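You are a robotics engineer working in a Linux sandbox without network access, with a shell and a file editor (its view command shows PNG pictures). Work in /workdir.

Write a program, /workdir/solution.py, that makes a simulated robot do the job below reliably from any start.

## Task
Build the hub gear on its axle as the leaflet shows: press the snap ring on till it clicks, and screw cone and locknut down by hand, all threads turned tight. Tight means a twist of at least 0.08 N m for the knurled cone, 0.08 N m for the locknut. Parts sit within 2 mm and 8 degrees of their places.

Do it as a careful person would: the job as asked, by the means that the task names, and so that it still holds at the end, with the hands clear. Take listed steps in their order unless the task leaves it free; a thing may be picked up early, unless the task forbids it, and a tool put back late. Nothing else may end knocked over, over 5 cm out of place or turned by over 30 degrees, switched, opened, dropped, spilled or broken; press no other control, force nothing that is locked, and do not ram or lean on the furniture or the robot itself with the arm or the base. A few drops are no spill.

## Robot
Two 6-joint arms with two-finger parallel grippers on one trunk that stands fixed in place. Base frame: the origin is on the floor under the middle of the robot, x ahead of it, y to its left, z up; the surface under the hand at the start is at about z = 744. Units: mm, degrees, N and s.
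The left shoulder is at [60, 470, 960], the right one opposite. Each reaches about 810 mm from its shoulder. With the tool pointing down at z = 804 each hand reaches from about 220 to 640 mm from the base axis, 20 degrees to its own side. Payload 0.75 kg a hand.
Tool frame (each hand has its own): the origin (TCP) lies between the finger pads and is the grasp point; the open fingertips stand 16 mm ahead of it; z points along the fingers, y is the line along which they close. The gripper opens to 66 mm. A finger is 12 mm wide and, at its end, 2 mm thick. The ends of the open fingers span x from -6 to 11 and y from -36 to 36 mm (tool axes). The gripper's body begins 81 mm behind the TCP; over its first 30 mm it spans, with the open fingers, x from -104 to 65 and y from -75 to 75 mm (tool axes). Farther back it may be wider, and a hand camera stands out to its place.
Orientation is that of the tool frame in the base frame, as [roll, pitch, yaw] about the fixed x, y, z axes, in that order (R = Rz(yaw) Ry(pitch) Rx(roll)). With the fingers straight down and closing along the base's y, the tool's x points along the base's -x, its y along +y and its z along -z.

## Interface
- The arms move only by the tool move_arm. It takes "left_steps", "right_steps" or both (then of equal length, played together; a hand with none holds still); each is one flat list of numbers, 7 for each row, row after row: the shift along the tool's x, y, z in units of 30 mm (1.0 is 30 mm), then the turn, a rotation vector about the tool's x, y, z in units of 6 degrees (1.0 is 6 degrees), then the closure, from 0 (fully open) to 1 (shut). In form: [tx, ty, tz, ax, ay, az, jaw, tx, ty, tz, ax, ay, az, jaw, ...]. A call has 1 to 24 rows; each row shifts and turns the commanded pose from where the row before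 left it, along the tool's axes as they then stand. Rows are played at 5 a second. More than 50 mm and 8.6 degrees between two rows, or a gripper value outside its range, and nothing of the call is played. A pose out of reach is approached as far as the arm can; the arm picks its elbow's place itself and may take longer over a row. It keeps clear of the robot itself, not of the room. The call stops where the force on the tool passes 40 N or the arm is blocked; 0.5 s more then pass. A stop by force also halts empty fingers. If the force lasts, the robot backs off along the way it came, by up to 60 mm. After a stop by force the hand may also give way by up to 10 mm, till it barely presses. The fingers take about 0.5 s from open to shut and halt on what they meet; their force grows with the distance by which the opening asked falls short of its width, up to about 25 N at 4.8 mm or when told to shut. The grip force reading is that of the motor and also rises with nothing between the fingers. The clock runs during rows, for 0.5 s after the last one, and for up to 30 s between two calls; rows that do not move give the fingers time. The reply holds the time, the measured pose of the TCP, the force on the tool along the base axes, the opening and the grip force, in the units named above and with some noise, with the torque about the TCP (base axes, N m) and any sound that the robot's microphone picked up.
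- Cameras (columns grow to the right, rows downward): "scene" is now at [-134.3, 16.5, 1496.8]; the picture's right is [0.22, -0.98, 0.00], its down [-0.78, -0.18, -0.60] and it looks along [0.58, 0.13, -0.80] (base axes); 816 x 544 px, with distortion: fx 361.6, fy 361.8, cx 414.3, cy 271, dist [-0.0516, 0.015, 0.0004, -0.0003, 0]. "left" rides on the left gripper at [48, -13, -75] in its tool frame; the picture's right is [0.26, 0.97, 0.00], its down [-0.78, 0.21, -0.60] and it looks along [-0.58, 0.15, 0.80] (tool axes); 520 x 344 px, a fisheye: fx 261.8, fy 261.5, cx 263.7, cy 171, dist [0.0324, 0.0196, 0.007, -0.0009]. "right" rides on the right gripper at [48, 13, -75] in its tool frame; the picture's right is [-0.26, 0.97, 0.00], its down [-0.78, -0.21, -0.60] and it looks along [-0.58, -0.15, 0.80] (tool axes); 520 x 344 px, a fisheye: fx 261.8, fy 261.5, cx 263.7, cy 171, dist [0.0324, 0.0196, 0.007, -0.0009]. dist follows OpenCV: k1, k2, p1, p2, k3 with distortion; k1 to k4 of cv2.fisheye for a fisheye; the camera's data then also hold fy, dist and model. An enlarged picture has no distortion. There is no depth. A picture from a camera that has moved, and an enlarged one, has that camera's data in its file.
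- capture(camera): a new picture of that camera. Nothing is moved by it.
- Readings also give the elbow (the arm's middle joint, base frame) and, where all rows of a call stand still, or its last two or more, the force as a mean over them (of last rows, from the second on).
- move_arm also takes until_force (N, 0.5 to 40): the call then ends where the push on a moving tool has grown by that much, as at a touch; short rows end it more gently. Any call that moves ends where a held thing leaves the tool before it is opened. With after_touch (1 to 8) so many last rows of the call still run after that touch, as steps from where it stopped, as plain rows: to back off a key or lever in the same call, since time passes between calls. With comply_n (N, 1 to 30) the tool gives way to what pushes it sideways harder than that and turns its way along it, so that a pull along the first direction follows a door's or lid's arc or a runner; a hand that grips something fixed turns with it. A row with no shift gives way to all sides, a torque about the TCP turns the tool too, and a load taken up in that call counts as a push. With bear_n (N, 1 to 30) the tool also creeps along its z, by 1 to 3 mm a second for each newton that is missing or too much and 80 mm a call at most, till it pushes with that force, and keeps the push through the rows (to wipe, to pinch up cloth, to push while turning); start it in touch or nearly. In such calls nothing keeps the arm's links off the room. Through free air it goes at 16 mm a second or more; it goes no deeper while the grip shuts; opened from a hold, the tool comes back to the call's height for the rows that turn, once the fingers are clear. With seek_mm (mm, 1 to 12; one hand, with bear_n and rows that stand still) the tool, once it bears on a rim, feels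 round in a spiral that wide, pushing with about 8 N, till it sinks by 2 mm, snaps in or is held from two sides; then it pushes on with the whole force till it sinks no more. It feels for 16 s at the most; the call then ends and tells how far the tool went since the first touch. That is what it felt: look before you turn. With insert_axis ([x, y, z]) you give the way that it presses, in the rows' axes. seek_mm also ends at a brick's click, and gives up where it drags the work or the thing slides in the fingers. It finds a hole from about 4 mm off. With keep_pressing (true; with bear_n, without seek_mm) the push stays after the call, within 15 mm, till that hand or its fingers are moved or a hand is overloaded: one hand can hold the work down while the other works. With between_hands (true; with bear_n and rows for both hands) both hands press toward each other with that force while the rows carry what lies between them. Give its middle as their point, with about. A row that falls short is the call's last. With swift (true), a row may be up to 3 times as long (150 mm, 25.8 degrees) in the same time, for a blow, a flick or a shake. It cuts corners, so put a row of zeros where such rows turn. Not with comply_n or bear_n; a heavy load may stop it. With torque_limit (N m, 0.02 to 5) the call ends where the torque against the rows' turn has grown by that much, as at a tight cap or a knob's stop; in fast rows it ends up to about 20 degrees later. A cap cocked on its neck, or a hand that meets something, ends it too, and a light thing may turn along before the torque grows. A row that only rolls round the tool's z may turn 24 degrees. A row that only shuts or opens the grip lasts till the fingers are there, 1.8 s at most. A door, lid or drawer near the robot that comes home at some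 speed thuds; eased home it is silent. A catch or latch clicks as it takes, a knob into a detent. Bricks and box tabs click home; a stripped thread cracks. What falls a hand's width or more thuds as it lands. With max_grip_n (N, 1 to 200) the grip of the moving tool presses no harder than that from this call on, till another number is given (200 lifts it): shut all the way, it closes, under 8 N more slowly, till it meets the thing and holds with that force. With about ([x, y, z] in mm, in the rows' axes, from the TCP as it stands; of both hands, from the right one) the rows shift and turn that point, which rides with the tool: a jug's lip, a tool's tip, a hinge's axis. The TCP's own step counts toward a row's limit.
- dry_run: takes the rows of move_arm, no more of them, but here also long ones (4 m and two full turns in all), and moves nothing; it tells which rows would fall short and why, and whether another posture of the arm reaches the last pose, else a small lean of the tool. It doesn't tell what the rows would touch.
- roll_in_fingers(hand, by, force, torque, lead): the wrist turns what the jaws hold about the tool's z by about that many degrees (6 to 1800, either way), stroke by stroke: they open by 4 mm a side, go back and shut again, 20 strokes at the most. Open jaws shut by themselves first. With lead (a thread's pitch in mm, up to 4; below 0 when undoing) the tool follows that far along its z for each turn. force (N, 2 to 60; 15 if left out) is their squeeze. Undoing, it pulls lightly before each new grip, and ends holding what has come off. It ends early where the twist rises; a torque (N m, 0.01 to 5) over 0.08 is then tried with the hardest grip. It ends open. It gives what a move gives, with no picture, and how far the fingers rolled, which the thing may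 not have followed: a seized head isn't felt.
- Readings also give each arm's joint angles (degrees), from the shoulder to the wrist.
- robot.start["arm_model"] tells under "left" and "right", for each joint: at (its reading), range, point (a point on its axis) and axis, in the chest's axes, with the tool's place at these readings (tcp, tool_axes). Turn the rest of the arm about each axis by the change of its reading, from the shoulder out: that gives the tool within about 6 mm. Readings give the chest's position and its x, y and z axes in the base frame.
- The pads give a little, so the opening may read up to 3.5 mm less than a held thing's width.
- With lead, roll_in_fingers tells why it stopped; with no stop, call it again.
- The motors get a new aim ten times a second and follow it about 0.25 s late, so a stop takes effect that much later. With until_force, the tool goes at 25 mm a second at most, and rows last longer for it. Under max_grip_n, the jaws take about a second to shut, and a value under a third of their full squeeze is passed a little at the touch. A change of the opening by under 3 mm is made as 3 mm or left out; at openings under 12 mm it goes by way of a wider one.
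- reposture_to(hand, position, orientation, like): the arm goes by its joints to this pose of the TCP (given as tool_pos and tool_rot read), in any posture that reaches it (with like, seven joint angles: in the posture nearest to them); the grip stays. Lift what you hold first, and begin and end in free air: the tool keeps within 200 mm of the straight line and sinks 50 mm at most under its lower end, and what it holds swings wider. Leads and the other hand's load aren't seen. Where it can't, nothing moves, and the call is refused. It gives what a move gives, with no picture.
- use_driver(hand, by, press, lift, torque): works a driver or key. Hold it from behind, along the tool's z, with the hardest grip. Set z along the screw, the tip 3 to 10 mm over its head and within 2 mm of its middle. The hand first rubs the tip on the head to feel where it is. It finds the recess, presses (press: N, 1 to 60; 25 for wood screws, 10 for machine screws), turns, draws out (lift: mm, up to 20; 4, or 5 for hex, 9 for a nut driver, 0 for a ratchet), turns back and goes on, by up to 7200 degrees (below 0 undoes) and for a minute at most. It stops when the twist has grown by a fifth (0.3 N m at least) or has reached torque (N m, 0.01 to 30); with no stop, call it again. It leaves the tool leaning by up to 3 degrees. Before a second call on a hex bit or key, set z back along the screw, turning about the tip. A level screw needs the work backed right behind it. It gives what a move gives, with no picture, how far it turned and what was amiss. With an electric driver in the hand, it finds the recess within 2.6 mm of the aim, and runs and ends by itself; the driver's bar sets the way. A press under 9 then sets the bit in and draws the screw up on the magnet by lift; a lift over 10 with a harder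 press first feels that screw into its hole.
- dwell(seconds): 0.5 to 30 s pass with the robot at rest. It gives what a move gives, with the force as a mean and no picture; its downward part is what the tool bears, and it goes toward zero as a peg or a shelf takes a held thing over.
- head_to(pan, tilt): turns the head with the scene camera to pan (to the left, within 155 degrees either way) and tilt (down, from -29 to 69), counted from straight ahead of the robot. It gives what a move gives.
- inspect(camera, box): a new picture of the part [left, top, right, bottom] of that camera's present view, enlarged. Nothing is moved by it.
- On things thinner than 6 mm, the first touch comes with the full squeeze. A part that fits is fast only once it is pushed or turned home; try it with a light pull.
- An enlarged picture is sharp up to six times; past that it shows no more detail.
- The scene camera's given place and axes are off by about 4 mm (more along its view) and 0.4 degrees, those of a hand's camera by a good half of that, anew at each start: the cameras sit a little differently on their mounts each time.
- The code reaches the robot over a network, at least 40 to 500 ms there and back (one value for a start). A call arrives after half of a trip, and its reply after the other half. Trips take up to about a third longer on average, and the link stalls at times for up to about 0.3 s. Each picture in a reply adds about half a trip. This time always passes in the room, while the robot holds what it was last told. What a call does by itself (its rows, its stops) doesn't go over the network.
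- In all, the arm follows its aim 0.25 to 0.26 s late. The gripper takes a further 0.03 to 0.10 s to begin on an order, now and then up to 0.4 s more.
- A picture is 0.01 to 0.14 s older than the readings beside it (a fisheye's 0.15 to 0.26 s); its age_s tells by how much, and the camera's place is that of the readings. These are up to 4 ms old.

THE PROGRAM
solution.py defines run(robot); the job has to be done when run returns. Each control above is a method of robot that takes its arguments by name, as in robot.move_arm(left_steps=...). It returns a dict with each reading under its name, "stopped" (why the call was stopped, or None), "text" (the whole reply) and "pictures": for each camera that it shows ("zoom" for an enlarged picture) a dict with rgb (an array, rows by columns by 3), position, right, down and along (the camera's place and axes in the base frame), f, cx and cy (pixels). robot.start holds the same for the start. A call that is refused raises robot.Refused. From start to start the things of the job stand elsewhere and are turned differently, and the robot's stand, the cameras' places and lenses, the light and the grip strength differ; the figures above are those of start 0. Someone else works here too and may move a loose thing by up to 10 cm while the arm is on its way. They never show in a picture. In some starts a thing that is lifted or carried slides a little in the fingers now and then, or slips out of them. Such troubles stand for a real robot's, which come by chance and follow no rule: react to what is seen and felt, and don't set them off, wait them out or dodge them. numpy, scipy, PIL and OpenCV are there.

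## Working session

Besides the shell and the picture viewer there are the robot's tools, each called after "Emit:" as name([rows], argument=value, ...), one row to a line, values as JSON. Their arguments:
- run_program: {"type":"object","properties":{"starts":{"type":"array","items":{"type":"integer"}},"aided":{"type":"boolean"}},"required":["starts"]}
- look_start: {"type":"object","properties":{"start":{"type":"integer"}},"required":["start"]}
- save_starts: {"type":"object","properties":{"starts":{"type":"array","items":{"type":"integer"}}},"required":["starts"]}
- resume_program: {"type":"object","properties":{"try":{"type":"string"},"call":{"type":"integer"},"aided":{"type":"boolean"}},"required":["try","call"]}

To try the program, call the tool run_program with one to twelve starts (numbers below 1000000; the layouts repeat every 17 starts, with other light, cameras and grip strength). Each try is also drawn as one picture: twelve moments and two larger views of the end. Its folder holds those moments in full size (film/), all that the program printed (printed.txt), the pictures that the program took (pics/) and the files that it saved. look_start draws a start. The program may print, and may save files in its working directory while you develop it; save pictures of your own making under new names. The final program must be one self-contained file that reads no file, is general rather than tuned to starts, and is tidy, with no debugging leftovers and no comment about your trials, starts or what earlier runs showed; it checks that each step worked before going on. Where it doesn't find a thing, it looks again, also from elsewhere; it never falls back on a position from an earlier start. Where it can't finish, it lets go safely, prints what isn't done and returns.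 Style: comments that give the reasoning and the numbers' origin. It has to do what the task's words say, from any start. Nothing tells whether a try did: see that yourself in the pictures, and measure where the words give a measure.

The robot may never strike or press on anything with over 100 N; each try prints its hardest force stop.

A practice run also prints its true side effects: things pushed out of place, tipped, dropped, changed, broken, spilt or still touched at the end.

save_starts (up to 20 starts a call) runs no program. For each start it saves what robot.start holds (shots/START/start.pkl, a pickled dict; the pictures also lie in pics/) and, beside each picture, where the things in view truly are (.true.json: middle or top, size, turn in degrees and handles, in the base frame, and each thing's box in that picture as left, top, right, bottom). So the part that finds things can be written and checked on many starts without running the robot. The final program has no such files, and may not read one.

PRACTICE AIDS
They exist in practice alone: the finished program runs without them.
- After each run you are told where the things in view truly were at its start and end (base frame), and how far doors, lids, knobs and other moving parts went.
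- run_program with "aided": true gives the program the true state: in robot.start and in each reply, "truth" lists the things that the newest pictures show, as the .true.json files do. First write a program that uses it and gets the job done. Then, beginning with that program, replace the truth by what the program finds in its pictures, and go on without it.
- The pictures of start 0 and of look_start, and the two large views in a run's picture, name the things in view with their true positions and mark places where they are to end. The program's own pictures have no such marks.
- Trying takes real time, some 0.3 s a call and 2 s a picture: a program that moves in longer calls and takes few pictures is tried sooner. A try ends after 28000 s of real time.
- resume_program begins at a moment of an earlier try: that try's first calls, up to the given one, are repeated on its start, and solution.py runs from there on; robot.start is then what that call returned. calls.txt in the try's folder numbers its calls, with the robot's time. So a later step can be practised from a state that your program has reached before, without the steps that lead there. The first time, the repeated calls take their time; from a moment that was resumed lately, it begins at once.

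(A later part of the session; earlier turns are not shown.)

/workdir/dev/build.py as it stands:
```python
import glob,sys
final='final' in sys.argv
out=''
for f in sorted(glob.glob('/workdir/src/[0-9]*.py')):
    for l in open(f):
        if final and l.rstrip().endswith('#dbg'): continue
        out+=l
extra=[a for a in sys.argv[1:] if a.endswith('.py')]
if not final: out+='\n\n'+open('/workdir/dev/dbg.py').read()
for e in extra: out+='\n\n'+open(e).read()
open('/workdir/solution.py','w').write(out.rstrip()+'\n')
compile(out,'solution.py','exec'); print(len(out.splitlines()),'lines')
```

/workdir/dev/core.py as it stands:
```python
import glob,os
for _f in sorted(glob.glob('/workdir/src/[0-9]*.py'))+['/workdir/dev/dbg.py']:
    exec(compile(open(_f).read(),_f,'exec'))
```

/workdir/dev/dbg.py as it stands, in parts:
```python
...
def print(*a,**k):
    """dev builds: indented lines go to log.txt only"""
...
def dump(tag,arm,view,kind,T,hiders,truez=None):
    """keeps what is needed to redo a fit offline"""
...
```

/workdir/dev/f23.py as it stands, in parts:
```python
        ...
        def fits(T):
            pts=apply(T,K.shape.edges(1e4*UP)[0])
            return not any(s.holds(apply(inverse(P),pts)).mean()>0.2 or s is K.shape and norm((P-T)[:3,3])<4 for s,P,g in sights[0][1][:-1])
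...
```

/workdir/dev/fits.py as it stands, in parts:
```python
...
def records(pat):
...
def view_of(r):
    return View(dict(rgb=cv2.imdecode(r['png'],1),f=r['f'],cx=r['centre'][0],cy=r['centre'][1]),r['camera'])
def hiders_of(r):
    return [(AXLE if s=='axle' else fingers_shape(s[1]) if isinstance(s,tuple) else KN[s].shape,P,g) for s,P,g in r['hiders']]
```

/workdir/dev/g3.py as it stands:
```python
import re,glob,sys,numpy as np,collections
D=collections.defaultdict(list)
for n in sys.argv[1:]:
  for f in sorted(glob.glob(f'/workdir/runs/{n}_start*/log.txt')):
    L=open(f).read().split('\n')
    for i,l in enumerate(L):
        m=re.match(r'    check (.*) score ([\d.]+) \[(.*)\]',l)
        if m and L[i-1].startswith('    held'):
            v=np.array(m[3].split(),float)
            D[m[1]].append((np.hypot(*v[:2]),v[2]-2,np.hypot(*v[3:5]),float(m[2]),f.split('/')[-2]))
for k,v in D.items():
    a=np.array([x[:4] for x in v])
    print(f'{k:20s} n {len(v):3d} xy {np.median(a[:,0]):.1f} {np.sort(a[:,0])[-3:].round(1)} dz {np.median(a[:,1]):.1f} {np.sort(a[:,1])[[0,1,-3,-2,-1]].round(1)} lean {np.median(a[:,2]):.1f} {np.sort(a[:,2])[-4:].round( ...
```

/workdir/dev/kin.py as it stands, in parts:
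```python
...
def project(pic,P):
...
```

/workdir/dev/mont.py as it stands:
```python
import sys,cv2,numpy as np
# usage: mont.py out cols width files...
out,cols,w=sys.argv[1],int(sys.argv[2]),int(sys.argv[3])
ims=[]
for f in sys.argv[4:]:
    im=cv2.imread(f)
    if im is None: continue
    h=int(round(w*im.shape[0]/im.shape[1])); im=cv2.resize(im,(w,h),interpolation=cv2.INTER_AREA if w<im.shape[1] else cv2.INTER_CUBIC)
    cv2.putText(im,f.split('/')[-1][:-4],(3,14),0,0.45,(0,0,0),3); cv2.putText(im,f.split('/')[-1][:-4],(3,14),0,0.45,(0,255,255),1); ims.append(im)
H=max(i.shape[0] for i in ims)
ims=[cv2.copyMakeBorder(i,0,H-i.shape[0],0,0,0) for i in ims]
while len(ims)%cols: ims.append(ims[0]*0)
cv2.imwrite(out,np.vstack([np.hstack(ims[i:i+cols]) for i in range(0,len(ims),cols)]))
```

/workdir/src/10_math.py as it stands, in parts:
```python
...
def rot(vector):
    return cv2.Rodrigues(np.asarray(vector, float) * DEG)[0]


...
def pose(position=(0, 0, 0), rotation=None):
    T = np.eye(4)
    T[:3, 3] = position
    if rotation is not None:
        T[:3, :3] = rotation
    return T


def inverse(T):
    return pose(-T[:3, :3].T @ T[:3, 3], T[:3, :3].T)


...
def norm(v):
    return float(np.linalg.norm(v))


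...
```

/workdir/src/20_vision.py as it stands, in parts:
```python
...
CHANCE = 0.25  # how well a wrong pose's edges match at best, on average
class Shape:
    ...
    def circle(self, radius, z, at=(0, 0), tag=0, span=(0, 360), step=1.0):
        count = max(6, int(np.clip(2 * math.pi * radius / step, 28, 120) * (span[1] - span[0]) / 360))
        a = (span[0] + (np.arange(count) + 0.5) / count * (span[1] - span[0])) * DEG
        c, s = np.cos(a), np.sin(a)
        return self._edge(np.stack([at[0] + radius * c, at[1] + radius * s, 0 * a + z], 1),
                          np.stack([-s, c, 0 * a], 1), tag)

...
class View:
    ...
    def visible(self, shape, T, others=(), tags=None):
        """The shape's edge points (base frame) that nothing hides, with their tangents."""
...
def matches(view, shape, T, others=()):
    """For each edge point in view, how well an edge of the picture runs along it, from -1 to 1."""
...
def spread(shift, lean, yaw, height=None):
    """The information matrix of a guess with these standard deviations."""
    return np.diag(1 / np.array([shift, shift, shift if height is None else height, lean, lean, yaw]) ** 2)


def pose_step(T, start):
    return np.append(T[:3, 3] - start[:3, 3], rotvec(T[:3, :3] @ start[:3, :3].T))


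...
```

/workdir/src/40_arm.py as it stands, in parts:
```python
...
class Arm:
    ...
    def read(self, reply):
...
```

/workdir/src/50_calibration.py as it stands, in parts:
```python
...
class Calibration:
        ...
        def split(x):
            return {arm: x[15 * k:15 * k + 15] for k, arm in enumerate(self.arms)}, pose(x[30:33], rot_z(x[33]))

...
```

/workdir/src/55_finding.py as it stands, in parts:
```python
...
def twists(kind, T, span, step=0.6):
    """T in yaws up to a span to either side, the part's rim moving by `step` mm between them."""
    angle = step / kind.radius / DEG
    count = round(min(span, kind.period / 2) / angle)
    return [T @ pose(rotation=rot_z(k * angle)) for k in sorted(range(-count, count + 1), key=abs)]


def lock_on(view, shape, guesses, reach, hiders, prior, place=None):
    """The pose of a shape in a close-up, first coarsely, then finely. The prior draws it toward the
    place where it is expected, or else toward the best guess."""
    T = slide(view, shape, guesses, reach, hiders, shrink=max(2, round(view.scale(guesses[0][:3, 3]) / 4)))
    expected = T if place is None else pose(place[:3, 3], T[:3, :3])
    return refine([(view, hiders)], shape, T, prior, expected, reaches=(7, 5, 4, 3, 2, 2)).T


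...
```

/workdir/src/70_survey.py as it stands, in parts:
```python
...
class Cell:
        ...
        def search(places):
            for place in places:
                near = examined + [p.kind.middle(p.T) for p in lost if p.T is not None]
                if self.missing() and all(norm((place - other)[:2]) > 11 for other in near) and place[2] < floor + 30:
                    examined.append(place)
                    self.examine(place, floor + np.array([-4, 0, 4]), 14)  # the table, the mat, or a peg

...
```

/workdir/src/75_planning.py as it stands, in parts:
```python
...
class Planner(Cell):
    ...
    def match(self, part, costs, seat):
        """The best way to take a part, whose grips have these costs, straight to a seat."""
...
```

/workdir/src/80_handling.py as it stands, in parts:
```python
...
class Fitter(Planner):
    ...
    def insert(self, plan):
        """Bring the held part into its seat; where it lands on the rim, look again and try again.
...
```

```bash
cd /workdir; d=runs/053_start61/dbg; python3 dev/mont.py /tmp/m.png 3 520 $d/100_* $d/104_* $d/106_* $d/108_* $d/113_* $d/115_*
```

```text
(no output)
```

View /tmp/m.png

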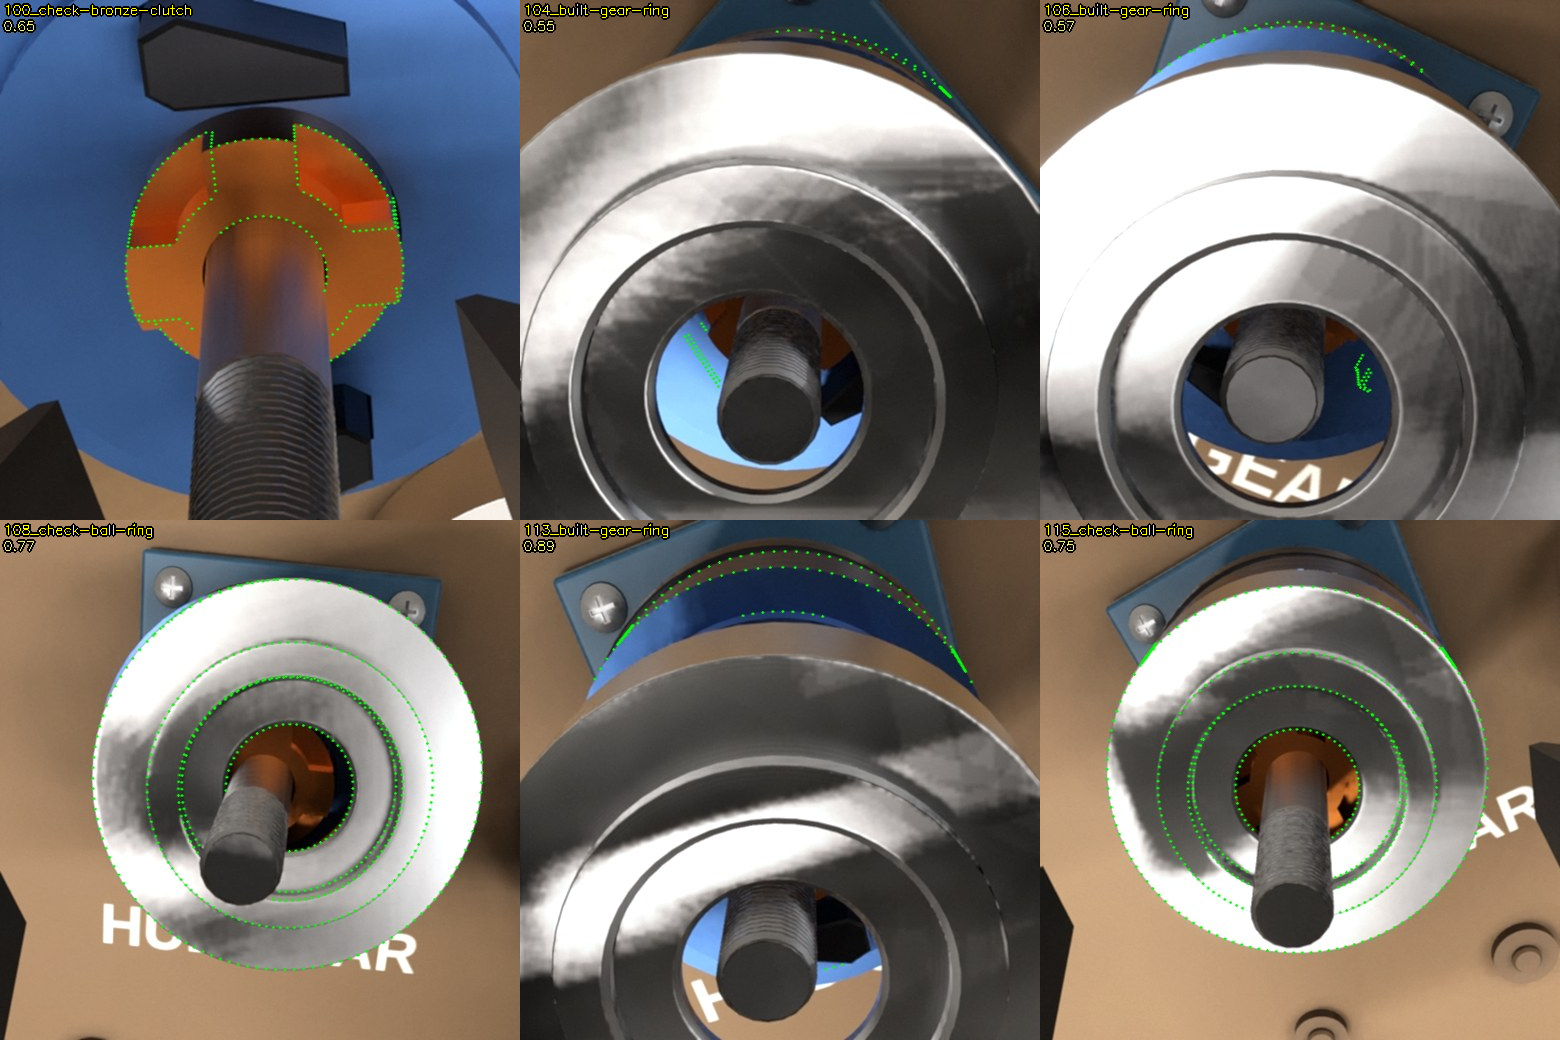

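```bash
cd /workdir; cat > dev/g4.py <<'EOF'
import re,glob,sys,numpy as np
from collections import defaultdict
# final misses of successive approaches within one insertion, and the outcome
rows=defaultdict(list); pairs=[]
for f in sorted(sum([glob.glob(f'/workdir/runs/{r}_start*/log.txt') for r in sys.argv[1:]],[])):
    kind=None; last=None; prev=None
    for l in open(f):
        m=re.match(r'  pick (.*) (left|right) cost',l)
        if m: kind=m.group(1); prev=None
        if l.startswith('    approach'):
            v=re.findall(r'\[([^\]]*)\]',l); last=np.array(v[3].split(),float); line=np.array(v[4].split(),float); el=int(re.search(r'elbow (\d+)',l).group(1))
        m=re.match(r'    attempt (\d+): above (\S+) lift (\S+) mouth (\S+)',l)
        if m and float(m.group(4))>0:
            rows[kind].append((int(m.group(1)),float(m.group(2)),*last,el))
            if prev is not None and np.allclose(prev[1],line,atol=0.03): pairs.append((*prev[0][:2],*last[:2]))
            prev=(last,line)
for k,r in rows.items():
    r=np.array(r); d=np.hypot(r[:,2],r[:,3]); ok=r[:,1]<1.6
    print(f'{k:20s} n {len(r)} first-ok {ok[r[:,0]==0].mean():.2f} max attempt {r[:,0].max():.0f} |',' '.join(f'{a:.1f}-{b:.1f}: {ok[(d>=a)&(d<b)].sum()}/{((d>=a)&(d<b)).sum()}' for a,b in ((0,.4),(.4,.7),(.7,1),(1,1.4),(1.4,9))))
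p=np.array(pairs); print(len(p),'corr radial',np.corrcoef(p[:,0],p[:,2])[0,1],'tang',np.corrcoef(p[:,1],p[:,3])[0,1],p.std(0))
print('slope',(p[:,0]@p[:,2])/(p[:,0]@p[:,0]),(p[:,1]@p[:,3])/(p[:,1]@p[:,1]))
EOF
python3 dev/g4.py 049 050 051 052 053; python3 dev/g3.py 052 053; grep -h "check planet pin" runs/05[0-3]*/log.txt | awk '{print $5}' | sort | uniq -c | tr '\n' ' '; echo; grep -h "check pawl" runs/05[0-3]*/log.txt | awk '{print $4}' | sort | uniq -c | tr '\n' ' '
```

```text
ball cage            n 112 first-ok 0.92 max attempt 4 | 0.0-0.4: 24/25 0.4-0.7: 38/43 0.7-1.0: 24/25 1.0-1.4: 14/16 1.4-9.0: 2/3
planet carrier       n 68 first-ok 0.84 max attempt 3 | 0.0-0.4: 11/13 0.4-0.7: 26/29 0.7-1.0: 9/12 1.0-1.4: 6/7 1.4-9.0: 4/7
planet pin           n 285 first-ok 0.74 max attempt 11 | 0.0-0.4: 62/84 0.4-0.7: 60/83 0.7-1.0: 22/44 1.0-1.4: 8/37 1.4-9.0: 4/35
planet gear          n 180 first-ok 0.86 max attempt 11 | 0.0-0.4: 32/40 0.4-0.7: 49/60 0.7-1.0: 32/36 1.0-1.4: 18/23 1.4-9.0: 6/21
gear ring            n 52 first-ok 0.91 max attempt 3 | 0.0-0.4: 8/8 0.4-0.7: 15/16 0.7-1.0: 9/11 1.0-1.4: 8/10 1.4-9.0: 5/7
pawl                 n 107 first-ok 0.93 max attempt 8 | 0.0-0.4: 36/36 0.4-0.7: 30/33 0.7-1.0: 17/18 1.0-1.4: 4/9 1.4-9.0: 0/11
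bronze clutch        n 61 first-ok 0.86 max attempt 3 | 0.0-0.4: 16/17 0.4-0.7: 14/16 0.7-1.0: 9/11 1.0-1.4: 11/11 1.4-9.0: 1/6
ball ring            n 54 first-ok 0.64 max attempt 3 | 0.0-0.4: 7/10 0.4-0.7: 14/19 0.7-1.0: 8/11 1.0-1.4: 5/10 1.4-9.0: 2/4
sprocket driver      n 46 first-ok 0.76 max attempt 4 | 0.0-0.4: 6/7 0.4-0.7: 8/14 0.7-1.0: 18/21 1.0-1.4: 1/1 1.4-9.0: 1/3
dust ring            n 43 first-ok 0.82 max attempt 3 | 0.0-0.4: 10/10 0.4-0.7: 11/12 0.7-1.0: 8/11 1.0-1.4: 5/7 1.4-9.0: 0/3
three-lug sprocket   n 75 first-ok 0.56 max attempt 9 | 0.0-0.4: 12/16 0.4-0.7: 11/20 0.7-1.0: 9/26 1.0-1.4: 1/10 1.4-9.0: 0/3
snap ring            n 48 first-ok 0.94 max attempt 6 | 0.0-0.4: 12/12 0.4-0.7: 14/14 0.7-1.0: 10/10 1.0-1.4: 8/9 1.4-9.0: 1/3
knurled cone         n 36 first-ok 0.94 max attempt 2 | 0.0-0.4: 3/3 0.4-0.7: 10/11 0.7-1.0: 15/16 1.0-1.4: 3/3 1.4-9.0: 2/3
locknut              n 37 first-ok 0.88 max attempt 1 | 0.0-0.4: 12/12 0.4-0.7: 15/15 0.7-1.0: 3/3 1.0-1.4: 3/5 1.4-9.0: 0/2
291 corr radial 0.05488633662459387 tang 0.416372143223776 [0.85152822 0.80542028 0.6955503  0.8967521 ]
slope 0.1066470747457561 0.46705717692188065
ball cage            n  50 xy 0.3 [2.1 2.6 3. ] dz -0.4 [-1.5 -1.3  0.8  1.3  1.9] lean 0.6 [1.6 3.6 4.4 5.1] score [0.8  0.81 0.81]
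planet carrier       n  24 xy 0.3 [0.4 0.4 0.6] dz -1.1 [-1.5 -1.4 -0.8 -0.8 -0.7] lean 0.4 [0.5 0.5 0.6 0.6] score [0.79 0.79 0.8 ]
planet pin           n  73 xy 0.4 [0.9 1.3 2.2] dz 0.4 [-0.4 -0.3  0.9  1.2  1.4] lean 0.4 [1.7 1.8 3.1 3.9] score [0.14 0.56 0.67]
planet gear          n  72 xy 0.5 [1.1 1.2 1.2] dz -0.1 [-0.9 -0.8  0.7  0.9  1.1] lean 0.3 [0.7 0.7 0.7 1. ] score [0.68 0.72 0.72]
gear ring            n  24 xy 1.1 [1.4 1.5 1.6] dz -1.0 [-1.4 -1.4 -0.6 -0.6 -0.4] lean 0.2 [0.3 0.3 0.3 0.4] score [0.68 0.73 0.73]
pawl                 n  48 xy 0.5 [1.6 1.6 2.5] dz 0.6 [0.2 0.2 1.1 1.2 1.3] lean 0.4 [0.8 0.9 1.  1.1] score [0.68 0.72 0.73]
bronze clutch        n  26 xy 0.3 [0.5 0.6 1. ] dz -1.2 [-1.5 -1.5  1.8  3.2  3.3] lean 0.2 [0.4 0.5 1.6 3.4] score [0.62 0.65 0.65]
ball ring            n  25 xy 0.8 [1.4 2.3 2.9] dz -0.7 [-1.9 -1.4  0.5  0.6  2.3] lean 0.5 [0.7 0.8 1.1 6.2] score [0.7  0.72 0.72]
sprocket driver      n  23 xy 0.3 [0.6 0.6 0.7] dz -1.2 [-1.8 -1.8 -0.8 -0.7 -0.5] lean 0.5 [0.5 0.6 0.6 0.7] score [0.7  0.71 0.74]
dust ring            n  23 xy 0.5 [0.8 0.8 1. ] dz -0.4 [-0.9 -0.8 -0.2 -0.2 -0. ] lean 0.2 [0.4 0.4 0.5 1.4] score [0.81 0.83 0.84]
three-lug sprocket   n  23 xy 0.5 [0.8 1.1 1.3] dz -0.4 [-1.1 -1.1  0.3  0.4  0.6] lean 0.2 [0.3 0.3 0.3 0.3] score [0.76 0.78 0.79]
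snap ring            n  23 xy 0.5 [0.8 1.1 1.2] dz 0.5 [-0.   0.1  1.1  1.1  1.5] lean 0.7 [1.7 1.7 2.7 2.8] score [0.85 0.85 0.86]
knurled cone         n  23 xy 0.3 [0.6 0.6 0.8] dz -1.6 [-2.4 -1.8 -1.3 -1.2 -1.2] lean 0.3 [1.1 1.2 1.2 1.3] score [0.73 0.73 0.73]
locknut              n  23 xy 0.3 [0.4 0.6 0.7] dz -0.2 [-0.9 -0.6  0.   0.1  0.6] lean 0.3 [0.7 0.8 0.8 0.9] score [0.75 0.76 0.77]
      1 0.01       1 0.12       1 0.13       1 0.14       1 0.19       1 0.26       1 0.56       2 0.67       1 0.68       3 0.69       3 0.70       1 0.71       2 0.72       2 0.73       3 0.74       6 0.75       6 0.76       8 0.77       8 0.78      14 0.79      12 0.80      10 0.81       8 0.82       9 0.83       3 0.84       6 0.85       3 0.86       3 0.87       2 0.88       3 0.89       1 0.92       1 0.93       1 0.94       2 0.95       1 0.96       1 0.98       1 0.99 
      1 0.68       2 0.72       1 0.73       1 0.74       2 0.75       2 0.76       1 0.78       3 0.79       2 0.80      11 0.81      12 0.82       8 0.83      10 0.84       4 0.85       4 0.86       2 0.87       1 0.94       1 0.95 
```

```bash
cd /workdir; awk '/choose pawl/{p=1} /choose bronze/{p=0} p' runs/053_start53/log.txt | grep -E "approach|redo|attempt|pick|held|built" | cut -c1-150
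```

```text
  choose pawl direct 2.7 pick 0.9 seat 1.6 lean 0
  pick pawl right cost 2.7 b 270 tilt 8 turn 0 lift 0.0 slope 0
    redo [-0.   2.1  0.6] [-0.2  0.5  0.4] [1.  1.1 0.6]
    approach [-0.2 -0.7  1.1] [-0.2  0.   0.1] [-0.1  1.   0. ] [0.1 1.9 0.8] elbow 73 [0.17 0.14 1.  ]
    held pawl score 0.82 w 13.7 [-0.03  0.41  0.33 -1.73 -0.07  0.39]
    held pawl score 0.78 w 13.7 [-0.02 -0.05  0.26  0.15  0.26  0.15]
    built gear ring score 0.78 [  -1.23   -0.57   -0.82   -0.02    0.19 -179.45]
    approach [ 0.4 -0.9  0.9] [-0.2 -0.1  0.6] [ 0.1  0.9 -1. ] [-0.3  1.7  1.2] elbow 61 [0.01 0.14 1.  ]
    attempt 0: above 5.1 lift 0.0 mouth 5
    held pawl score 0.78 w 13.7 [-0.24 -0.13  0.66 -0.13  0.33  0.  ]
    built gear ring score 0.77 [  -1.15   -0.55   -0.72   -0.01    0.16 -179.52]
    redo [ 0.8 -0.3  1.5] [0.9 0.6 0.7] [0.6 1.7 0.7]
    redo [0.7 0.1 0.2] [1.5 1.1 2.4] [-0.5  2.2 -0.2]
    approach [ 0.3  0.1 -4.5] [0.7 0.9 1.5] [0.1 1.6 1. ] [ 0.6 -0.   2.5] elbow 60 [0.   0.14 1.  ]
    attempt 1: above 3.5 lift 0.0 mouth 5
    held pawl score 0.79 w 13.7 [ 0.08  0.02 -0.22  0.27 -0.1   0.24]
    built gear ring score 0.77 [  -1.14   -0.43   -0.77   -0.06    0.05 -179.49]
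    approach [ 1.4 -2.   2.6] [ 0.5 -0.7  0.6] [0.6 0.3 0.3] [0.3 1.3 0.5] elbow 60 [0.   0.14 1.  ]
    attempt 2: above 4.2 lift 0.0 mouth 5
    held pawl score 0.79 w 13.7 [ 0.08 -0.   -0.16  0.17 -0.11  0.05]
    built gear ring score 0.77 [  -0.94   -0.46   -0.6    -0.12    0.07 -179.85]
    redo [ 0.1 -0.2  1.1] [1.4 0.8 0.8] [-0.4  1.6  0.1]
    redo [-0.4 -0.3  2.2] [0.8 0.9 1.6] [ 0.4  1.9 -0.3]
    approach [-0.4 -1.   0.7] [ 0.6 -0.1  1.3] [1.1 0.8 0.6] [0.3 1.7 0.4] elbow 61 [0.   0.14 1.  ]
    attempt 3: above 4.3 lift 0.0 mouth 5
    held pawl score 0.79 w 13.7 [ 0.07  0.01 -0.16  0.08 -0.02  0.08]
    built gear ring score 0.78 [ -0.79  -0.29  -0.79   0.05  -0.15 179.97]
    approach [2.5 1.  2.3] [-0.5  1.7 -1. ] [0.1 0.7 2.2] [-0.1 -0.2  0.2] elbow 61 [0.01 0.14 1.  ]
    attempt 4: above -0.3 lift 0.0 mouth 5
    held pawl score 0.56 w 13.7 [ 0.22  0.01 -0.42  0.35  0.2   0.28]
  choose pawl direct 3.3 pick 0.8 seat 2.1 lean 1
  pick pawl right cost 3.3 b 270 tilt -16 turn 0 lift 0.0 slope 0
    redo [ 1.6 -1.6  1.2] [ 1.2 -2.2  0.8] [ 0.3 -1.3  0. ]
    approach [ 3.7  0.4 -0.2] [-0.6 -0.3 -2.2] [ 0.5 -1.   1.3] [-0.4 -1.6  1.6] elbow 72 [ 0.18 -0.14  1.  ]
    held pawl score 0.84 w 13.7 [ -3.39   0.25   1.45  -2.29 -11.24  -1.54]
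    held pawl score 0.85 w 13.7 [-0.03  0.05 -0.1  -0.09 -0.06  0.17]
    built gear ring score 0.74 [  0.02  -0.57  -0.75   0.25  -0.15 179.99]
    approach [-0.4  1.7  2.5] [0.5 1.  1.2] [0.8 0.1 1.1] [ 0.  -1.  -0.1] elbow 77 [ 0.09 -0.14  1.  ]
    attempt 0: above 3.6 lift 0.0 mouth 5
    held pawl score 0.84 w 13.7 [-0.04 -0.    0.07 -0.09 -0.02  0.09]
    built gear ring score 0.75 [   0.08   -0.36    0.27   -0.4     0.46 -179.34]
    redo [0.4 1.4 1.6] [0.7 0.8 2.2] [ 1.4 -0.3 -0.1]
    redo [1.2 0.5 2. ] [-0.1 -0.2  1.5] [ 0.7 -1.2 -0.6]
    approach [3.  1.  2.9] [ 0.  -0.   0.3] [ 0.  -1.2  0.1] [ 0.1 -2.   0.5] elbow 77 [ 0.09 -0.14  1.  ]
    attempt 1: above 2.4 lift 0.0 mouth 5
    held pawl score 0.84 w 13.7 [ 0.    0.   -0.02 -0.08 -0.03  0.18]
    built gear ring score 0.76 [  -0.11   -0.33   -0.59   -0.34    0.45 -178.51]
    redo [1.6 0.4 0.9] [ 0.8 -0.6  0.7] [ 0.3 -1.8  1. ]
    approach [ 1.8 -0.6  3.6] [ 0.4 -1.7  0.6] [-0.4 -0.1  0.9] [ 0.5 -0.  -0. ] elbow 77 [ 0.09 -0.14  1.  ]
    attempt 2: above 3.4 lift 0.0 mouth 5
    held pawl score 0.84 w 13.7 [ 0.    0.02 -0.05 -0.18 -0.02  0.23]
    built gear ring score 0.72 [   0.03   -0.46   -0.66   -0.31    0.27 -178.1 ]
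    approach [1.9 0.7 0.5] [ 0.8 -0.2  0.2] [-0.6 -0.8  0.4] [-1.  -2.1  1.3] elbow 78 [ 0.1  -0.14  1.  ]
    attempt 3: above 3.4 lift 0.0 mouth 5
    held pawl score 0.85 w 13.7 [ 0.01 -0.03  0.01  0.11 -0.01  0.04]
    built gear ring score 0.77 [   0.12   -0.62   -0.57   -0.4     0.38 -177.52]
    approach [1.8 0.7 1. ] [ 1.  -0.2  1.6] [-0.5 -0.9  0.3] [-0.3 -1.2  0.5] elbow 78 [ 0.1  -0.14  1.  ]
    attempt 4: above 3.3 lift 0.0 mouth 5
    held pawl score 0.84 w 13.7 [-0.02 -0.01  0.03 -0.02 -0.01  0.11]
    built gear ring score 0.77 [   0.48   -0.18   -0.85   -0.32    0.15 -175.29]
    approach [1.6 0.1 2.4] [-0.3 -0.9  2. ] [ 0.1 -0.9 -0.2] [ 0.5  0.5 -0.2] elbow 78 [ 0.1  -0.14  1.  ]
    attempt 5: above 3.2 lift 0.0 mouth 5
    held pawl score 0.84 w 13.7 [-0.02 -0.    0.04 -0.06 -0.01  0.09]
    built gear ring score 0.66 [   0.7    -0.01   -0.66    0.06    0.16 -175.42]
    redo [2.  0.2 3.7] [ 0.7 -0.7  1.8] [-0.3 -1.6 -0. ]
    approach [3.4 1.6 4.1] [0.5 0.8 0.6] [-0.3 -0.9  0.4] [-0.8 -1.9 -0.3] elbow 79 [ 0.1  -0.14  1.  ]
    attempt 6: above 3.1 lift 0.0 mouth 5
    held pawl score 0.84 w 13.7 [-0.    0.01 -0.01 -0.1  -0.03  0.1 ]
    built gear ring score 0.75 [   0.77    0.06   -0.86   -0.35    0.21 -173.09]
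    approach [ 0.2 -0.1  1.3] [ 0.7 -1.1  1.6] [-0.6 -0.5 -0. ] [ 0.2 -0.5  0.3] elbow 78 [ 0.1  -0.14  1.  ]
    attempt 7: above 3.2 lift 0.0 mouth 5
    held pawl score 0.84 w 13.7 [ 0.01  0.02 -0.06 -0.12 -0.03  0.11]
    built gear ring score 0.68 [   0.6     0.     -0.78   -0.23    0.08 -171.69]
    redo [1.2 1.1 3.6] [ 0.   0.3 -0.1] [ 1.2 -0.4  0.1]
    approach [ 2.5 -0.2  0.6] [-0.  -0.5  0.7] [-0.  -0.5  0.6] [-0.2 -1.   1.1] elbow 80 [ 0.1  -0.14  1.  ]
    attempt 8: above -1.3 lift 0.0 mouth 5
    held pawl score 0.80 w 13.7 [ 0.16  0.03 -0.2  -0.1   0.22 -0.01]
```

```bash
cd /workdir; cat > dev/g5.py <<'EOF'
import re,glob,sys,numpy as np
import cv2
def load(runs):
    out=[]
    for f in sorted(sum([glob.glob(f'/workdir/runs/{r}_start*/log.txt') for r in runs],[])):
        L=open(f).read().split('\n'); side='r'
        for i,l in enumerate(L):
            m=re.search(r'  (pick|stroke) .* (left|right) ',l)
            if m: side=m.group(2)[0]
            if l.startswith('    approach'):
                v=[np.array(x.split(),float) for x in re.findall(r'\[([^\]]*)\]',l)]
                free=L[i+1].startswith('    shut') and 'grounded' not in L[i+1]
                out.append((f.split('/')[-2]+side,np.array(v[:4]),v[4],int(re.search(r'elbow (\d+)',l).group(1)),free))
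    return out
if __name__=='__main__':
    A=load(sys.argv[1:]); pts=[]
    from collections import defaultdict
    per=defaultdict(list)
    for run,m,line,el,free in A:
        s=line[1]; lag=m[:,1]*np.sign(s); x=lag[0]; mended=0
        for k in range(3):
            st=np.clip(0.75*lag[k]-0.1*mended,-4,4); mended+=st
            a=6*abs(s)+st; d=6*abs(s)+lag[k]-lag[k+1]; x+=a
            if k<2 or free: pts.append((k,x,d,a,abs(s)))
            x-=d
        per[run].append((*lag,abs(s),x))
    P=np.array(pts)
    im=np.full((600,1500,3),255,np.uint8)
    for k in range(3):
        o=np.array([500*k+150,450])
        for g in range(-2,6):
            cv2.line(im,tuple(o+[g*60,120]),tuple(o+[g*60,-420]),(200,200,200) if g else (0,0,0)); cv2.line(im,tuple(o+[-130,-g*60]),tuple(o+[330,-g*60]),(200,200,200) if g else (0,0,0))
        for _,x,d,a,s in P[P[:,0]==k]:
            cv2.circle(im,tuple((o+[60*(x+np.random.uniform(-.05,.05)),-60*(d+np.random.uniform(-.05,.05))]).astype(int).tolist()),1,(255,0,0) if s>0.1 else (0,0,255),-1)
    cv2.imwrite('/tmp/m.png',im)
    for run,r in per.items():
        r=np.array(r)
        if len(r)>15: print(run,len(r),'lag mean',r[:,:4].mean(0).round(1),'sd',r[:,:4].std(0).round(1),'x end',r[:,5].mean().round(1),r[:,5].std().round(1))
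EOF
python3 dev/g5.py 052 053
```

```text
052_start37r 95 lag mean [0.6 0.5 0.2 0.2] sd [0.9 0.7 0.5 0.5] x end 1.1 0.8
052_start42r 64 lag mean [0.1 0.2 0.2 0.1] sd [0.7 0.5 0.4 0.4] x end 0.5 0.8
052_start43r 63 lag mean [0.1 0.2 0.1 0.1] sd [0.6 0.5 0.4 0.4] x end 0.4 0.8
052_start44r 60 lag mean [0.2 0.2 0.2 0.2] sd [0.9 0.6 0.5 0.5] x end 0.6 1.0
052_start45r 68 lag mean [0.2 0.3 0.3 0.1] sd [0.7 0.6 0.5 0.6] x end 0.6 0.8
052_start46r 51 lag mean [0.6 0.2 0.1 0. ] sd [0.8 0.6 0.4 0.4] x end 0.6 0.7
052_start47r 51 lag mean [0.6 0.6 0.2 0.3] sd [0.6 0.7 0.4 0.4] x end 1.2 0.8
052_start48l 65 lag mean [-0.8 -0.5 -0.3 -0.1] sd [2.4 2.2 1.5 1.1] x end -1.1 4.6
052_start49r 51 lag mean [0.1 0.2 0.3 0.3] sd [0.7 0.5 0.4 0.5] x end 0.7 0.5
052_start50r 47 lag mean [0.3 0.4 0.3 0.2] sd [0.6 0.5 0.4 0.4] x end 0.8 0.6
052_start50l 19 lag mean [ 0.2  0.2  0.  -0. ] sd [0.5 0.5 0.4 0.6] x end 0.2 0.5
052_start51l 58 lag mean [0.4 0.1 0.1 0.2] sd [0.8 0.5 0.4 0.4] x end 0.6 0.7
052_start52r 65 lag mean [0.3 0.2 0.2 0.1] sd [0.9 0.7 0.5 0.6] x end 0.6 1.0
052_start52l 20 lag mean [0.3 0.8 0.6 1. ] sd [1.  1.1 0.4 0.7] x end 2.1 1.4
053_start53r 84 lag mean [0.1 0.5 0.5 0.7] sd [1.1 0.9 0.7 0.8] x end 1.5 1.2
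053_start54r 87 lag mean [0.7 0.6 0.1 0.2] sd [0.6 0.5 0.5 0.4] x end 1.1 0.8
053_start55r 51 lag mean [0.3 0.1 0.1 0.1] sd [1.  0.7 0.5 0.6] x end 0.4 0.9
053_start55l 18 lag mean [0.2 0.2 0.1 0.4] sd [0.9 0.7 0.4 0.6] x end 0.7 1.0
053_start56r 74 lag mean [0.1 0.3 0.2 0.2] sd [1.1 0.8 0.6 0.7] x end 0.6 1.4
053_start57l 58 lag mean [0.3 0.2 0.1 0.2] sd [1.  0.7 0.5 0.4] x end 0.6 1.1
053_start58r 83 lag mean [0.6 0.4 0.1 0.2] sd [0.7 0.5 0.5 0.5] x end 0.9 0.6
053_start58l 19 lag mean [-0.3  0.2  0.5  0.8] sd [0.8 0.7 0.5 0.7] x end 1.1 1.3
053_start59r 64 lag mean [0.5 0.7 0.4 0.5] sd [0.9 0.7 0.5 0.5] x end 1.6 1.0
053_start60r 80 lag mean [ 0.3  0.2 -0.1 -1.3] sd [0.8 0.5 0.8 2.5] x end -1.1 2.6
053_start61r 63 lag mean [-0.   0.   0.2  0.2] sd [1.  0.6 0.5 0.5] x end 0.4 1.0
053_start62r 71 lag mean [0.5 0.6 0.2 0.2] sd [0.7 0.6 0.5 0.5] x end 1.0 0.9
053_start63r 62 lag mean [0.2 0.3 0.1 0.1] sd [0.5 0.5 0.4 0.4] x end 0.4 0.5
053_start64r 50 lag mean [0.4 0.4 0.2 0.3] sd [0.9 0.6 0.5 0.5] x end 1.0 0.8
```

View /tmp/m.png

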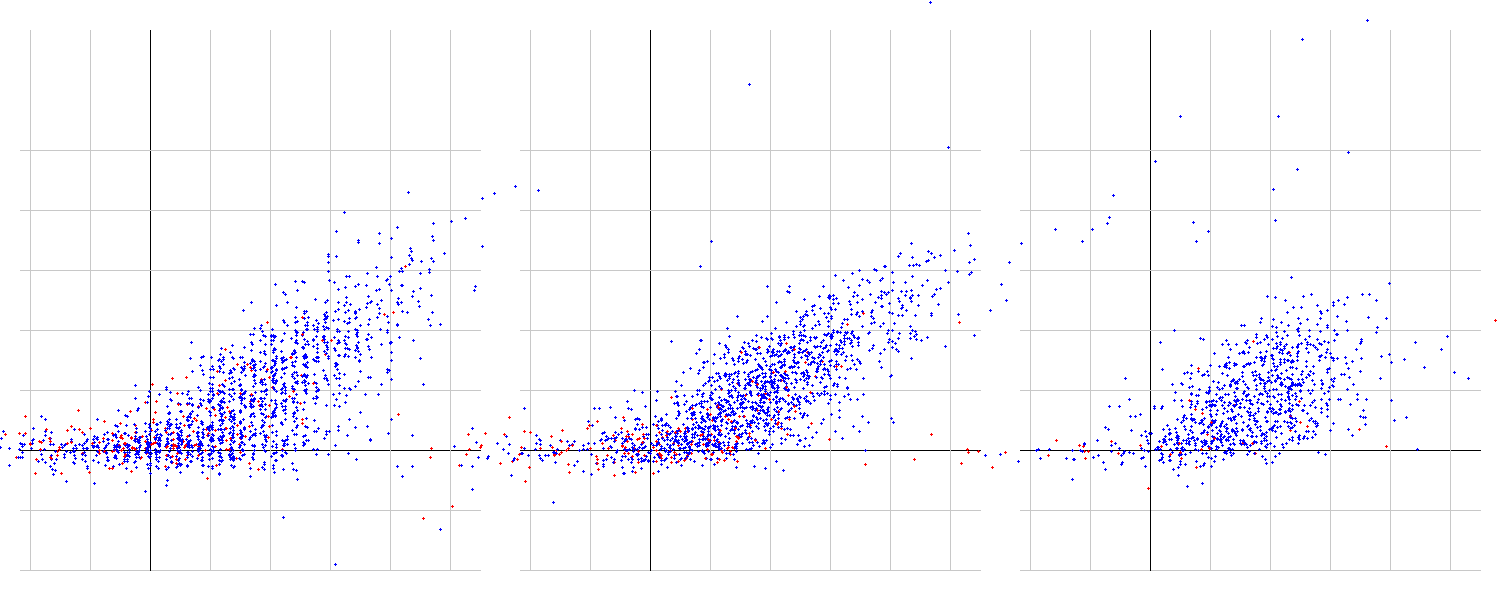

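```bash
cd /workdir; cat > dev/g6.py <<'EOF'
import sys; sys.path.insert(0,'/workdir/dev')
from g5 import *
from collections import defaultdict
A=load(sys.argv[1:])
A=[a for a in A if not a[0].startswith(('053_start60','052_start48'))]
for ax,name in ((1,'tang'),(0,'radial'),(2,'up')):
    hist=defaultdict(list); X=[];Y=[]
    for run,m,line,el,free in A:
        s=line[1]; lag=m[:,ax]*(np.sign(s) if ax==1 else 1)
        if np.abs(m).max()>4: continue
        h=hist[run]; w=0.85**np.arange(len(h))[::-1]; past=(w@np.array(h))/(w.sum()+2) if h else 0
        if free or ax<2:
            X.append([1,*lag[:3],past,(lag[2]-lag[1]>0.6),abs(s)<0.1]); Y.append(lag[3]); h.append(np.clip(lag[3],-1.5,1.5))
    X=np.array(X,float);Y=np.array(Y)
    print(name,len(Y),'rms',np.sqrt((Y**2).mean()).round(2),'>1:',(abs(Y)>1).mean().round(3))
    for cols in ([0],[0,4],[0,1,2,3],[0,1,2,3,4],[0,1,2,3,4,5,6]):
        c=np.linalg.lstsq(X[:,cols],Y,rcond=None)[0]; r=Y-X[:,cols]@c; print('  ',cols,c.round(2),r.std().round(2),(abs(r)>1).mean().round(3))
EOF
python3 dev/g6.py 049 050 051 052 053
```

```text
tang 2806 rms 0.58 >1: 0.069
   [0] [0.22] 0.54 0.069
   [0, 4] [0.13 0.56] 0.53 0.067
   [0, 1, 2, 3] [ 0.22 -0.09 -0.06  0.18] 0.52 0.06
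   [0, 1, 2, 3, 4] [ 0.16 -0.09 -0.07  0.16  0.5 ] 0.52 0.053
   [0, 1, 2, 3, 4, 5, 6] [ 0.1  -0.08  0.01  0.08  0.47  0.26  0.01] 0.51 0.052
radial 2806 rms 0.6 >1: 0.068
   [0] [0.01] 0.6 0.076
   [0, 4] [0.01 0.33] 0.59 0.077
   [0, 1, 2, 3] [ 0.03 -0.12 -0.22  0.13] 0.56 0.073
   [0, 1, 2, 3, 4] [ 0.03 -0.12 -0.22  0.13  0.39] 0.56 0.069
   [0, 1, 2, 3, 4, 5, 6] [ 0.03 -0.12 -0.21  0.12  0.37  0.04 -0.12] 0.55 0.069
up 1580 rms 0.91 >1: 0.147
   [0] [0.17] 0.89 0.153
   [0, 4] [0.13 0.49] 0.89 0.155
   [0, 1, 2, 3] [ 0.3  -0.15 -0.21  0.1 ] 0.83 0.164
   [0, 1, 2, 3, 4] [ 0.26 -0.16 -0.21  0.09  0.61] 0.83 0.165
   [0, 1, 2, 3, 4, 5, 6] [ 0.24 -0.16 -0.19  0.07  0.6   0.1  -0.02] 0.83 0.165
```

```bash
cd /workdir; python3 dev/build.py >/dev/null; cat > dev/h1.py <<'EOF'
exec(open('/workdir/dev/fits.py').read())
import re
def helds(pat):
    for d in sorted(glob.glob(f'/workdir/runs/{pat}')):
        try: L=[l for l in open(d+'/log.txt') if l.startswith('    held')]
        except: continue
        R=[r for r in records(d.split('/')[-1]) if r['tag']=='held']
        for l,r in zip(L,R):
            assert r['kind'] in l
            st=np.array(re.search(r'\[([^\]]*)\]',l).group(1).split(),float)
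            tool=[P for s,P,g in r['hiders'] if isinstance(s,tuple)][0]
            new=inverse(tool)@r['T']; old=pose(new[:3,3]-st[:3],rot(-st[3:])@new[:3,:3])
            r['tool'],r['expected'],r['step']=tool,tool@old,st
            yield r
def draw(view,shape,T,hiders,im,col):
    for p in view.project(view.visible(shape,T,hiders)[0]): cv2.circle(im,tuple((p*8).astype(int).tolist()),8,col,-1,cv2.LINE_AA,3)
if __name__=='__main__':
    out=[]
    for pat in sys.argv[1:]:
        for r in helds(pat+'_*'):
            k=r['K']; st=r['step']
            lean=np.degrees(np.arccos(np.clip(r['T'][:3,2]@r['expected'][:3,2],-1,1)))
            if lean>3.5 or norm(st[:3])>2.5:
                view,hid=view_of(r),hiders_of(r)
                T0=lock_on(view,k.shape,twists(k,r['expected'],3),1.5,hid,spread(1,1.2,4,0.6))
                m0,m1=matches(view,k.shape,T0,hid),matches(view,k.shape,r['T'],hid)
                pos=lambda m:np.clip(m-CHANCE,0,None).sum()
                print(len(out),r['run'],r['n'],k.name,st.round(1),f'n {len(m0)} {len(m1)} ev {(m0-CHANCE).sum():.0f} {(m1-CHANCE).sum():.0f} pos {pos(m0):.0f} {pos(m1):.0f} agree {m0.mean():.2f} {m1.mean():.2f} d {norm(pose_step(T0,r["T"])[3:]):.1f}')
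                out.append({**r,'T0':T0,'K':None})
    pickle.dump(out,open('/tmp/jumps.pkl','wb'))
EOF
time python3 dev/h1.py 049 050 051 052 053
```

```text
0 051_start1 25 planet pin [-0.8 -0.2  1.6  1.4 -4.1  0.1] n 99 94 ev 42 11 pos 47 27 agree 0.67 0.37 d 4.4
1 051_start1 27 planet pin [ 0.6  0.2 -1.1 -1.4  4.5  0.4] n 91 99 ev 15 41 pos 27 46 agree 0.41 0.67 d 4.5
2 051_start1 49 planet pin [ 1.9  0.  -1.  -0.   7.3  0. ] n 96 101 ev 17 49 pos 31 54 agree 0.43 0.73 d 5.9
3 051_start6 38 planet pin [-0.4  0.1 -3.8 -0.1  9.8  0.2] n 104 99 ev 3 33 pos 19 39 agree 0.27 0.58 d 8.5
4 052_start37 14 planet pin [ 1.2 -1.2  1.3  3.   4.8  1.3] n 78 84 ev 34 45 pos 37 46 agree 0.69 0.78 d 5.4
5 052_start37 18 planet pin [-1.5 -1.4 -1.8  3.9 -6.6  3.3] n 96 109 ev 23 45 pos 35 55 agree 0.49 0.67 d 8.2
6 052_start37 19 planet pin [ 2.5 -0.2  1.5  0.6  8.8 -0. ] n 106 103 ev 1 41 pos 20 50 agree 0.26 0.64 d 8.5
7 052_start37 40 planet pin [ 3.5 -1.4  2.3  4.1 12.6  1.6] n 89 109 ev 42 61 pos 47 64 agree 0.72 0.81 d 13.4
8 052_start37 107 pawl [  0.    2.2   1.5 -14.6  -0.9  10.8] n 160 168 ev -12 92 pos 20 97 agree 0.18 0.80 d 17.8
9 052_start42 23 planet pin [ 1.8  0.  -1.1  0.4  4.6 -0.1] n 98 100 ev 41 54 pos 47 57 agree 0.67 0.79 d 2.6
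10 052_start42 50 gear ring [ 1.9  0.   4.1 -0.2  1.3  0.1] n 623 626 ev -19 379 pos 99 387 agree 0.22 0.85 d 1.9
11 052_start42 80 ball ring [-1.1  0.1  4.  -0.4 -0.7  0. ] n 504 504 ev 114 264 pos 174 278 agree 0.48 0.77 d 2.4
12 052_start43 17 planet pin [ 0.7 -1.3  0.6  2.4 -0.   4.1] n 105 105 ev 50 50 pos 53 53 agree 0.72 0.72 d 0.1
13 052_start44 19 planet pin [ 0.3  0.   0.3 -0.7  9.4  0.6] n 44 46 ev 22 30 pos 24 31 agree 0.74 0.90 d 9.5
14 052_start44 94 dust ring [-0.3 -0.2  0.  -0.2  3.8  0. ] n 161 160 ev 70 90 pos 77 92 agree 0.68 0.81 d 1.8
15 052_start45 5 ball cage [-0.2  0.  -0.1  0.2 -3.8  0.4] n 411 411 ev 265 265 pos 267 267 agree 0.89 0.89 d 0.0
16 052_start45 23 planet pin [ 1.9  1.2  1.1 -3.3  6.3 -1.4] n 79 86 ev 38 48 pos 40 48 agree 0.73 0.81 d 7.3
17 052_start46 7 planet carrier [-1.1 -0.   4.  -1.5 -0.   3.8] n 241 241 ev 145 146 pos 149 150 agree 0.85 0.85 d 0.1
18 052_start46 103 snap ring [-0.4  0.1 -0.5 -0.   3.8 -0. ] n 353 352 ev 180 224 pos 191 227 agree 0.76 0.89 d 1.9
19 052_start47 66 bronze clutch [-0.7  0.   6.1 -0.2 -0.5 -0.9] n 285 285 ev 30 130 pos 77 148 agree 0.35 0.71 d 1.3
20 052_start47 96 three-lug sprocket [-0.1  0.  -0.2 -0.2 -3.7 -0.1] n 417 417 ev 273 273 pos 276 276 agree 0.90 0.90 d 0.0
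21 052_start47 98 three-lug sprocket [-0.1 -0.  -0.2 -0.3 -4.9 -0.1] n 262 262 ev 168 168 pos 172 172 agree 0.89 0.89 d 0.0
22 052_start48 106 dust ring [ 0.4 -0.4  0.2 -1.5 -3.8 -0.5] n 119 119 ev 64 64 pos 67 67 agree 0.79 0.79 d 0.1
23 052_start50 91 ball ring [ 4.4 -0.   7.5  0.   3.9 -0. ] n 521 485 ev -104 174 pos 46 208 agree 0.05 0.61 d 3.8
24 052_start51 15 planet pin [-0.9  0.  -1.2 -0.7 -4.6  0. ] n 29 31 ev 12 12 pos 13 13 agree 0.65 0.64 d 4.7
25 052_start52 22 planet pin [ 0.9 -0.1  0.5  0.5  3.9 -0.3] n 77 81 ev 36 18 pos 40 31 agree 0.72 0.47 d 4.2
26 053_start53 81 pawl [ -3.4   0.2   1.4  -2.3 -11.2  -1.5] n 167 177 ev 87 105 pos 95 110 agree 0.77 0.84 d 11.6
27 053_start54 18 planet pin [-2.1 -1.1  2.4  2.9 -3.   1.4] n 99 110 ev 29 41 pos 37 48 agree 0.54 0.62 d 3.9
28 053_start54 82 pawl [ -0.2   3.6  -0.3 -19.7   7.2  17.8] n 183 148 ev -15 77 pos 21 81 agree 0.17 0.77 d 28.0
29 053_start58 71 pawl [-0.9  0.4  0.6 -2.  -6.5 -1. ] n 161 186 ev 86 108 pos 92 114 agree 0.79 0.83 d 7.2
30 053_start59 23 planet pin [ 0.8  0.2 -0.4 -0.5  3.7  0.1] n 57 57 ev 31 32 pos 33 34 agree 0.79 0.80 d 0.5
31 053_start61 8 planet carrier [-1.  -0.   4.8 -0.1 -0.3  2.2] n 259 259 ev 149 149 pos 155 154 agree 0.83 0.83 d 0.0
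32 053_start62 140 locknut [ 1.5  0.  -1.5  1.1  7.4 -0.4] n 223 222 ev 64 91 pos 79 99 agree 0.54 0.66 d 3.8
33 053_start63 72 bronze clutch [-0.2 -0.   3.3 -0.2 -0.2  4.8] n 305 305 ev 143 143 pos 161 161 agree 0.72 0.72 d 0.0
34 053_start64 7 planet carrier [ 0.8 -0.   3.5  1.6  0.8 -4. ] n 230 230 ev 135 134 pos 137 137 agree 0.83 0.83 d 0.0
real	0m6.631s
user	0m4.070s
sys	0m2.120s
```

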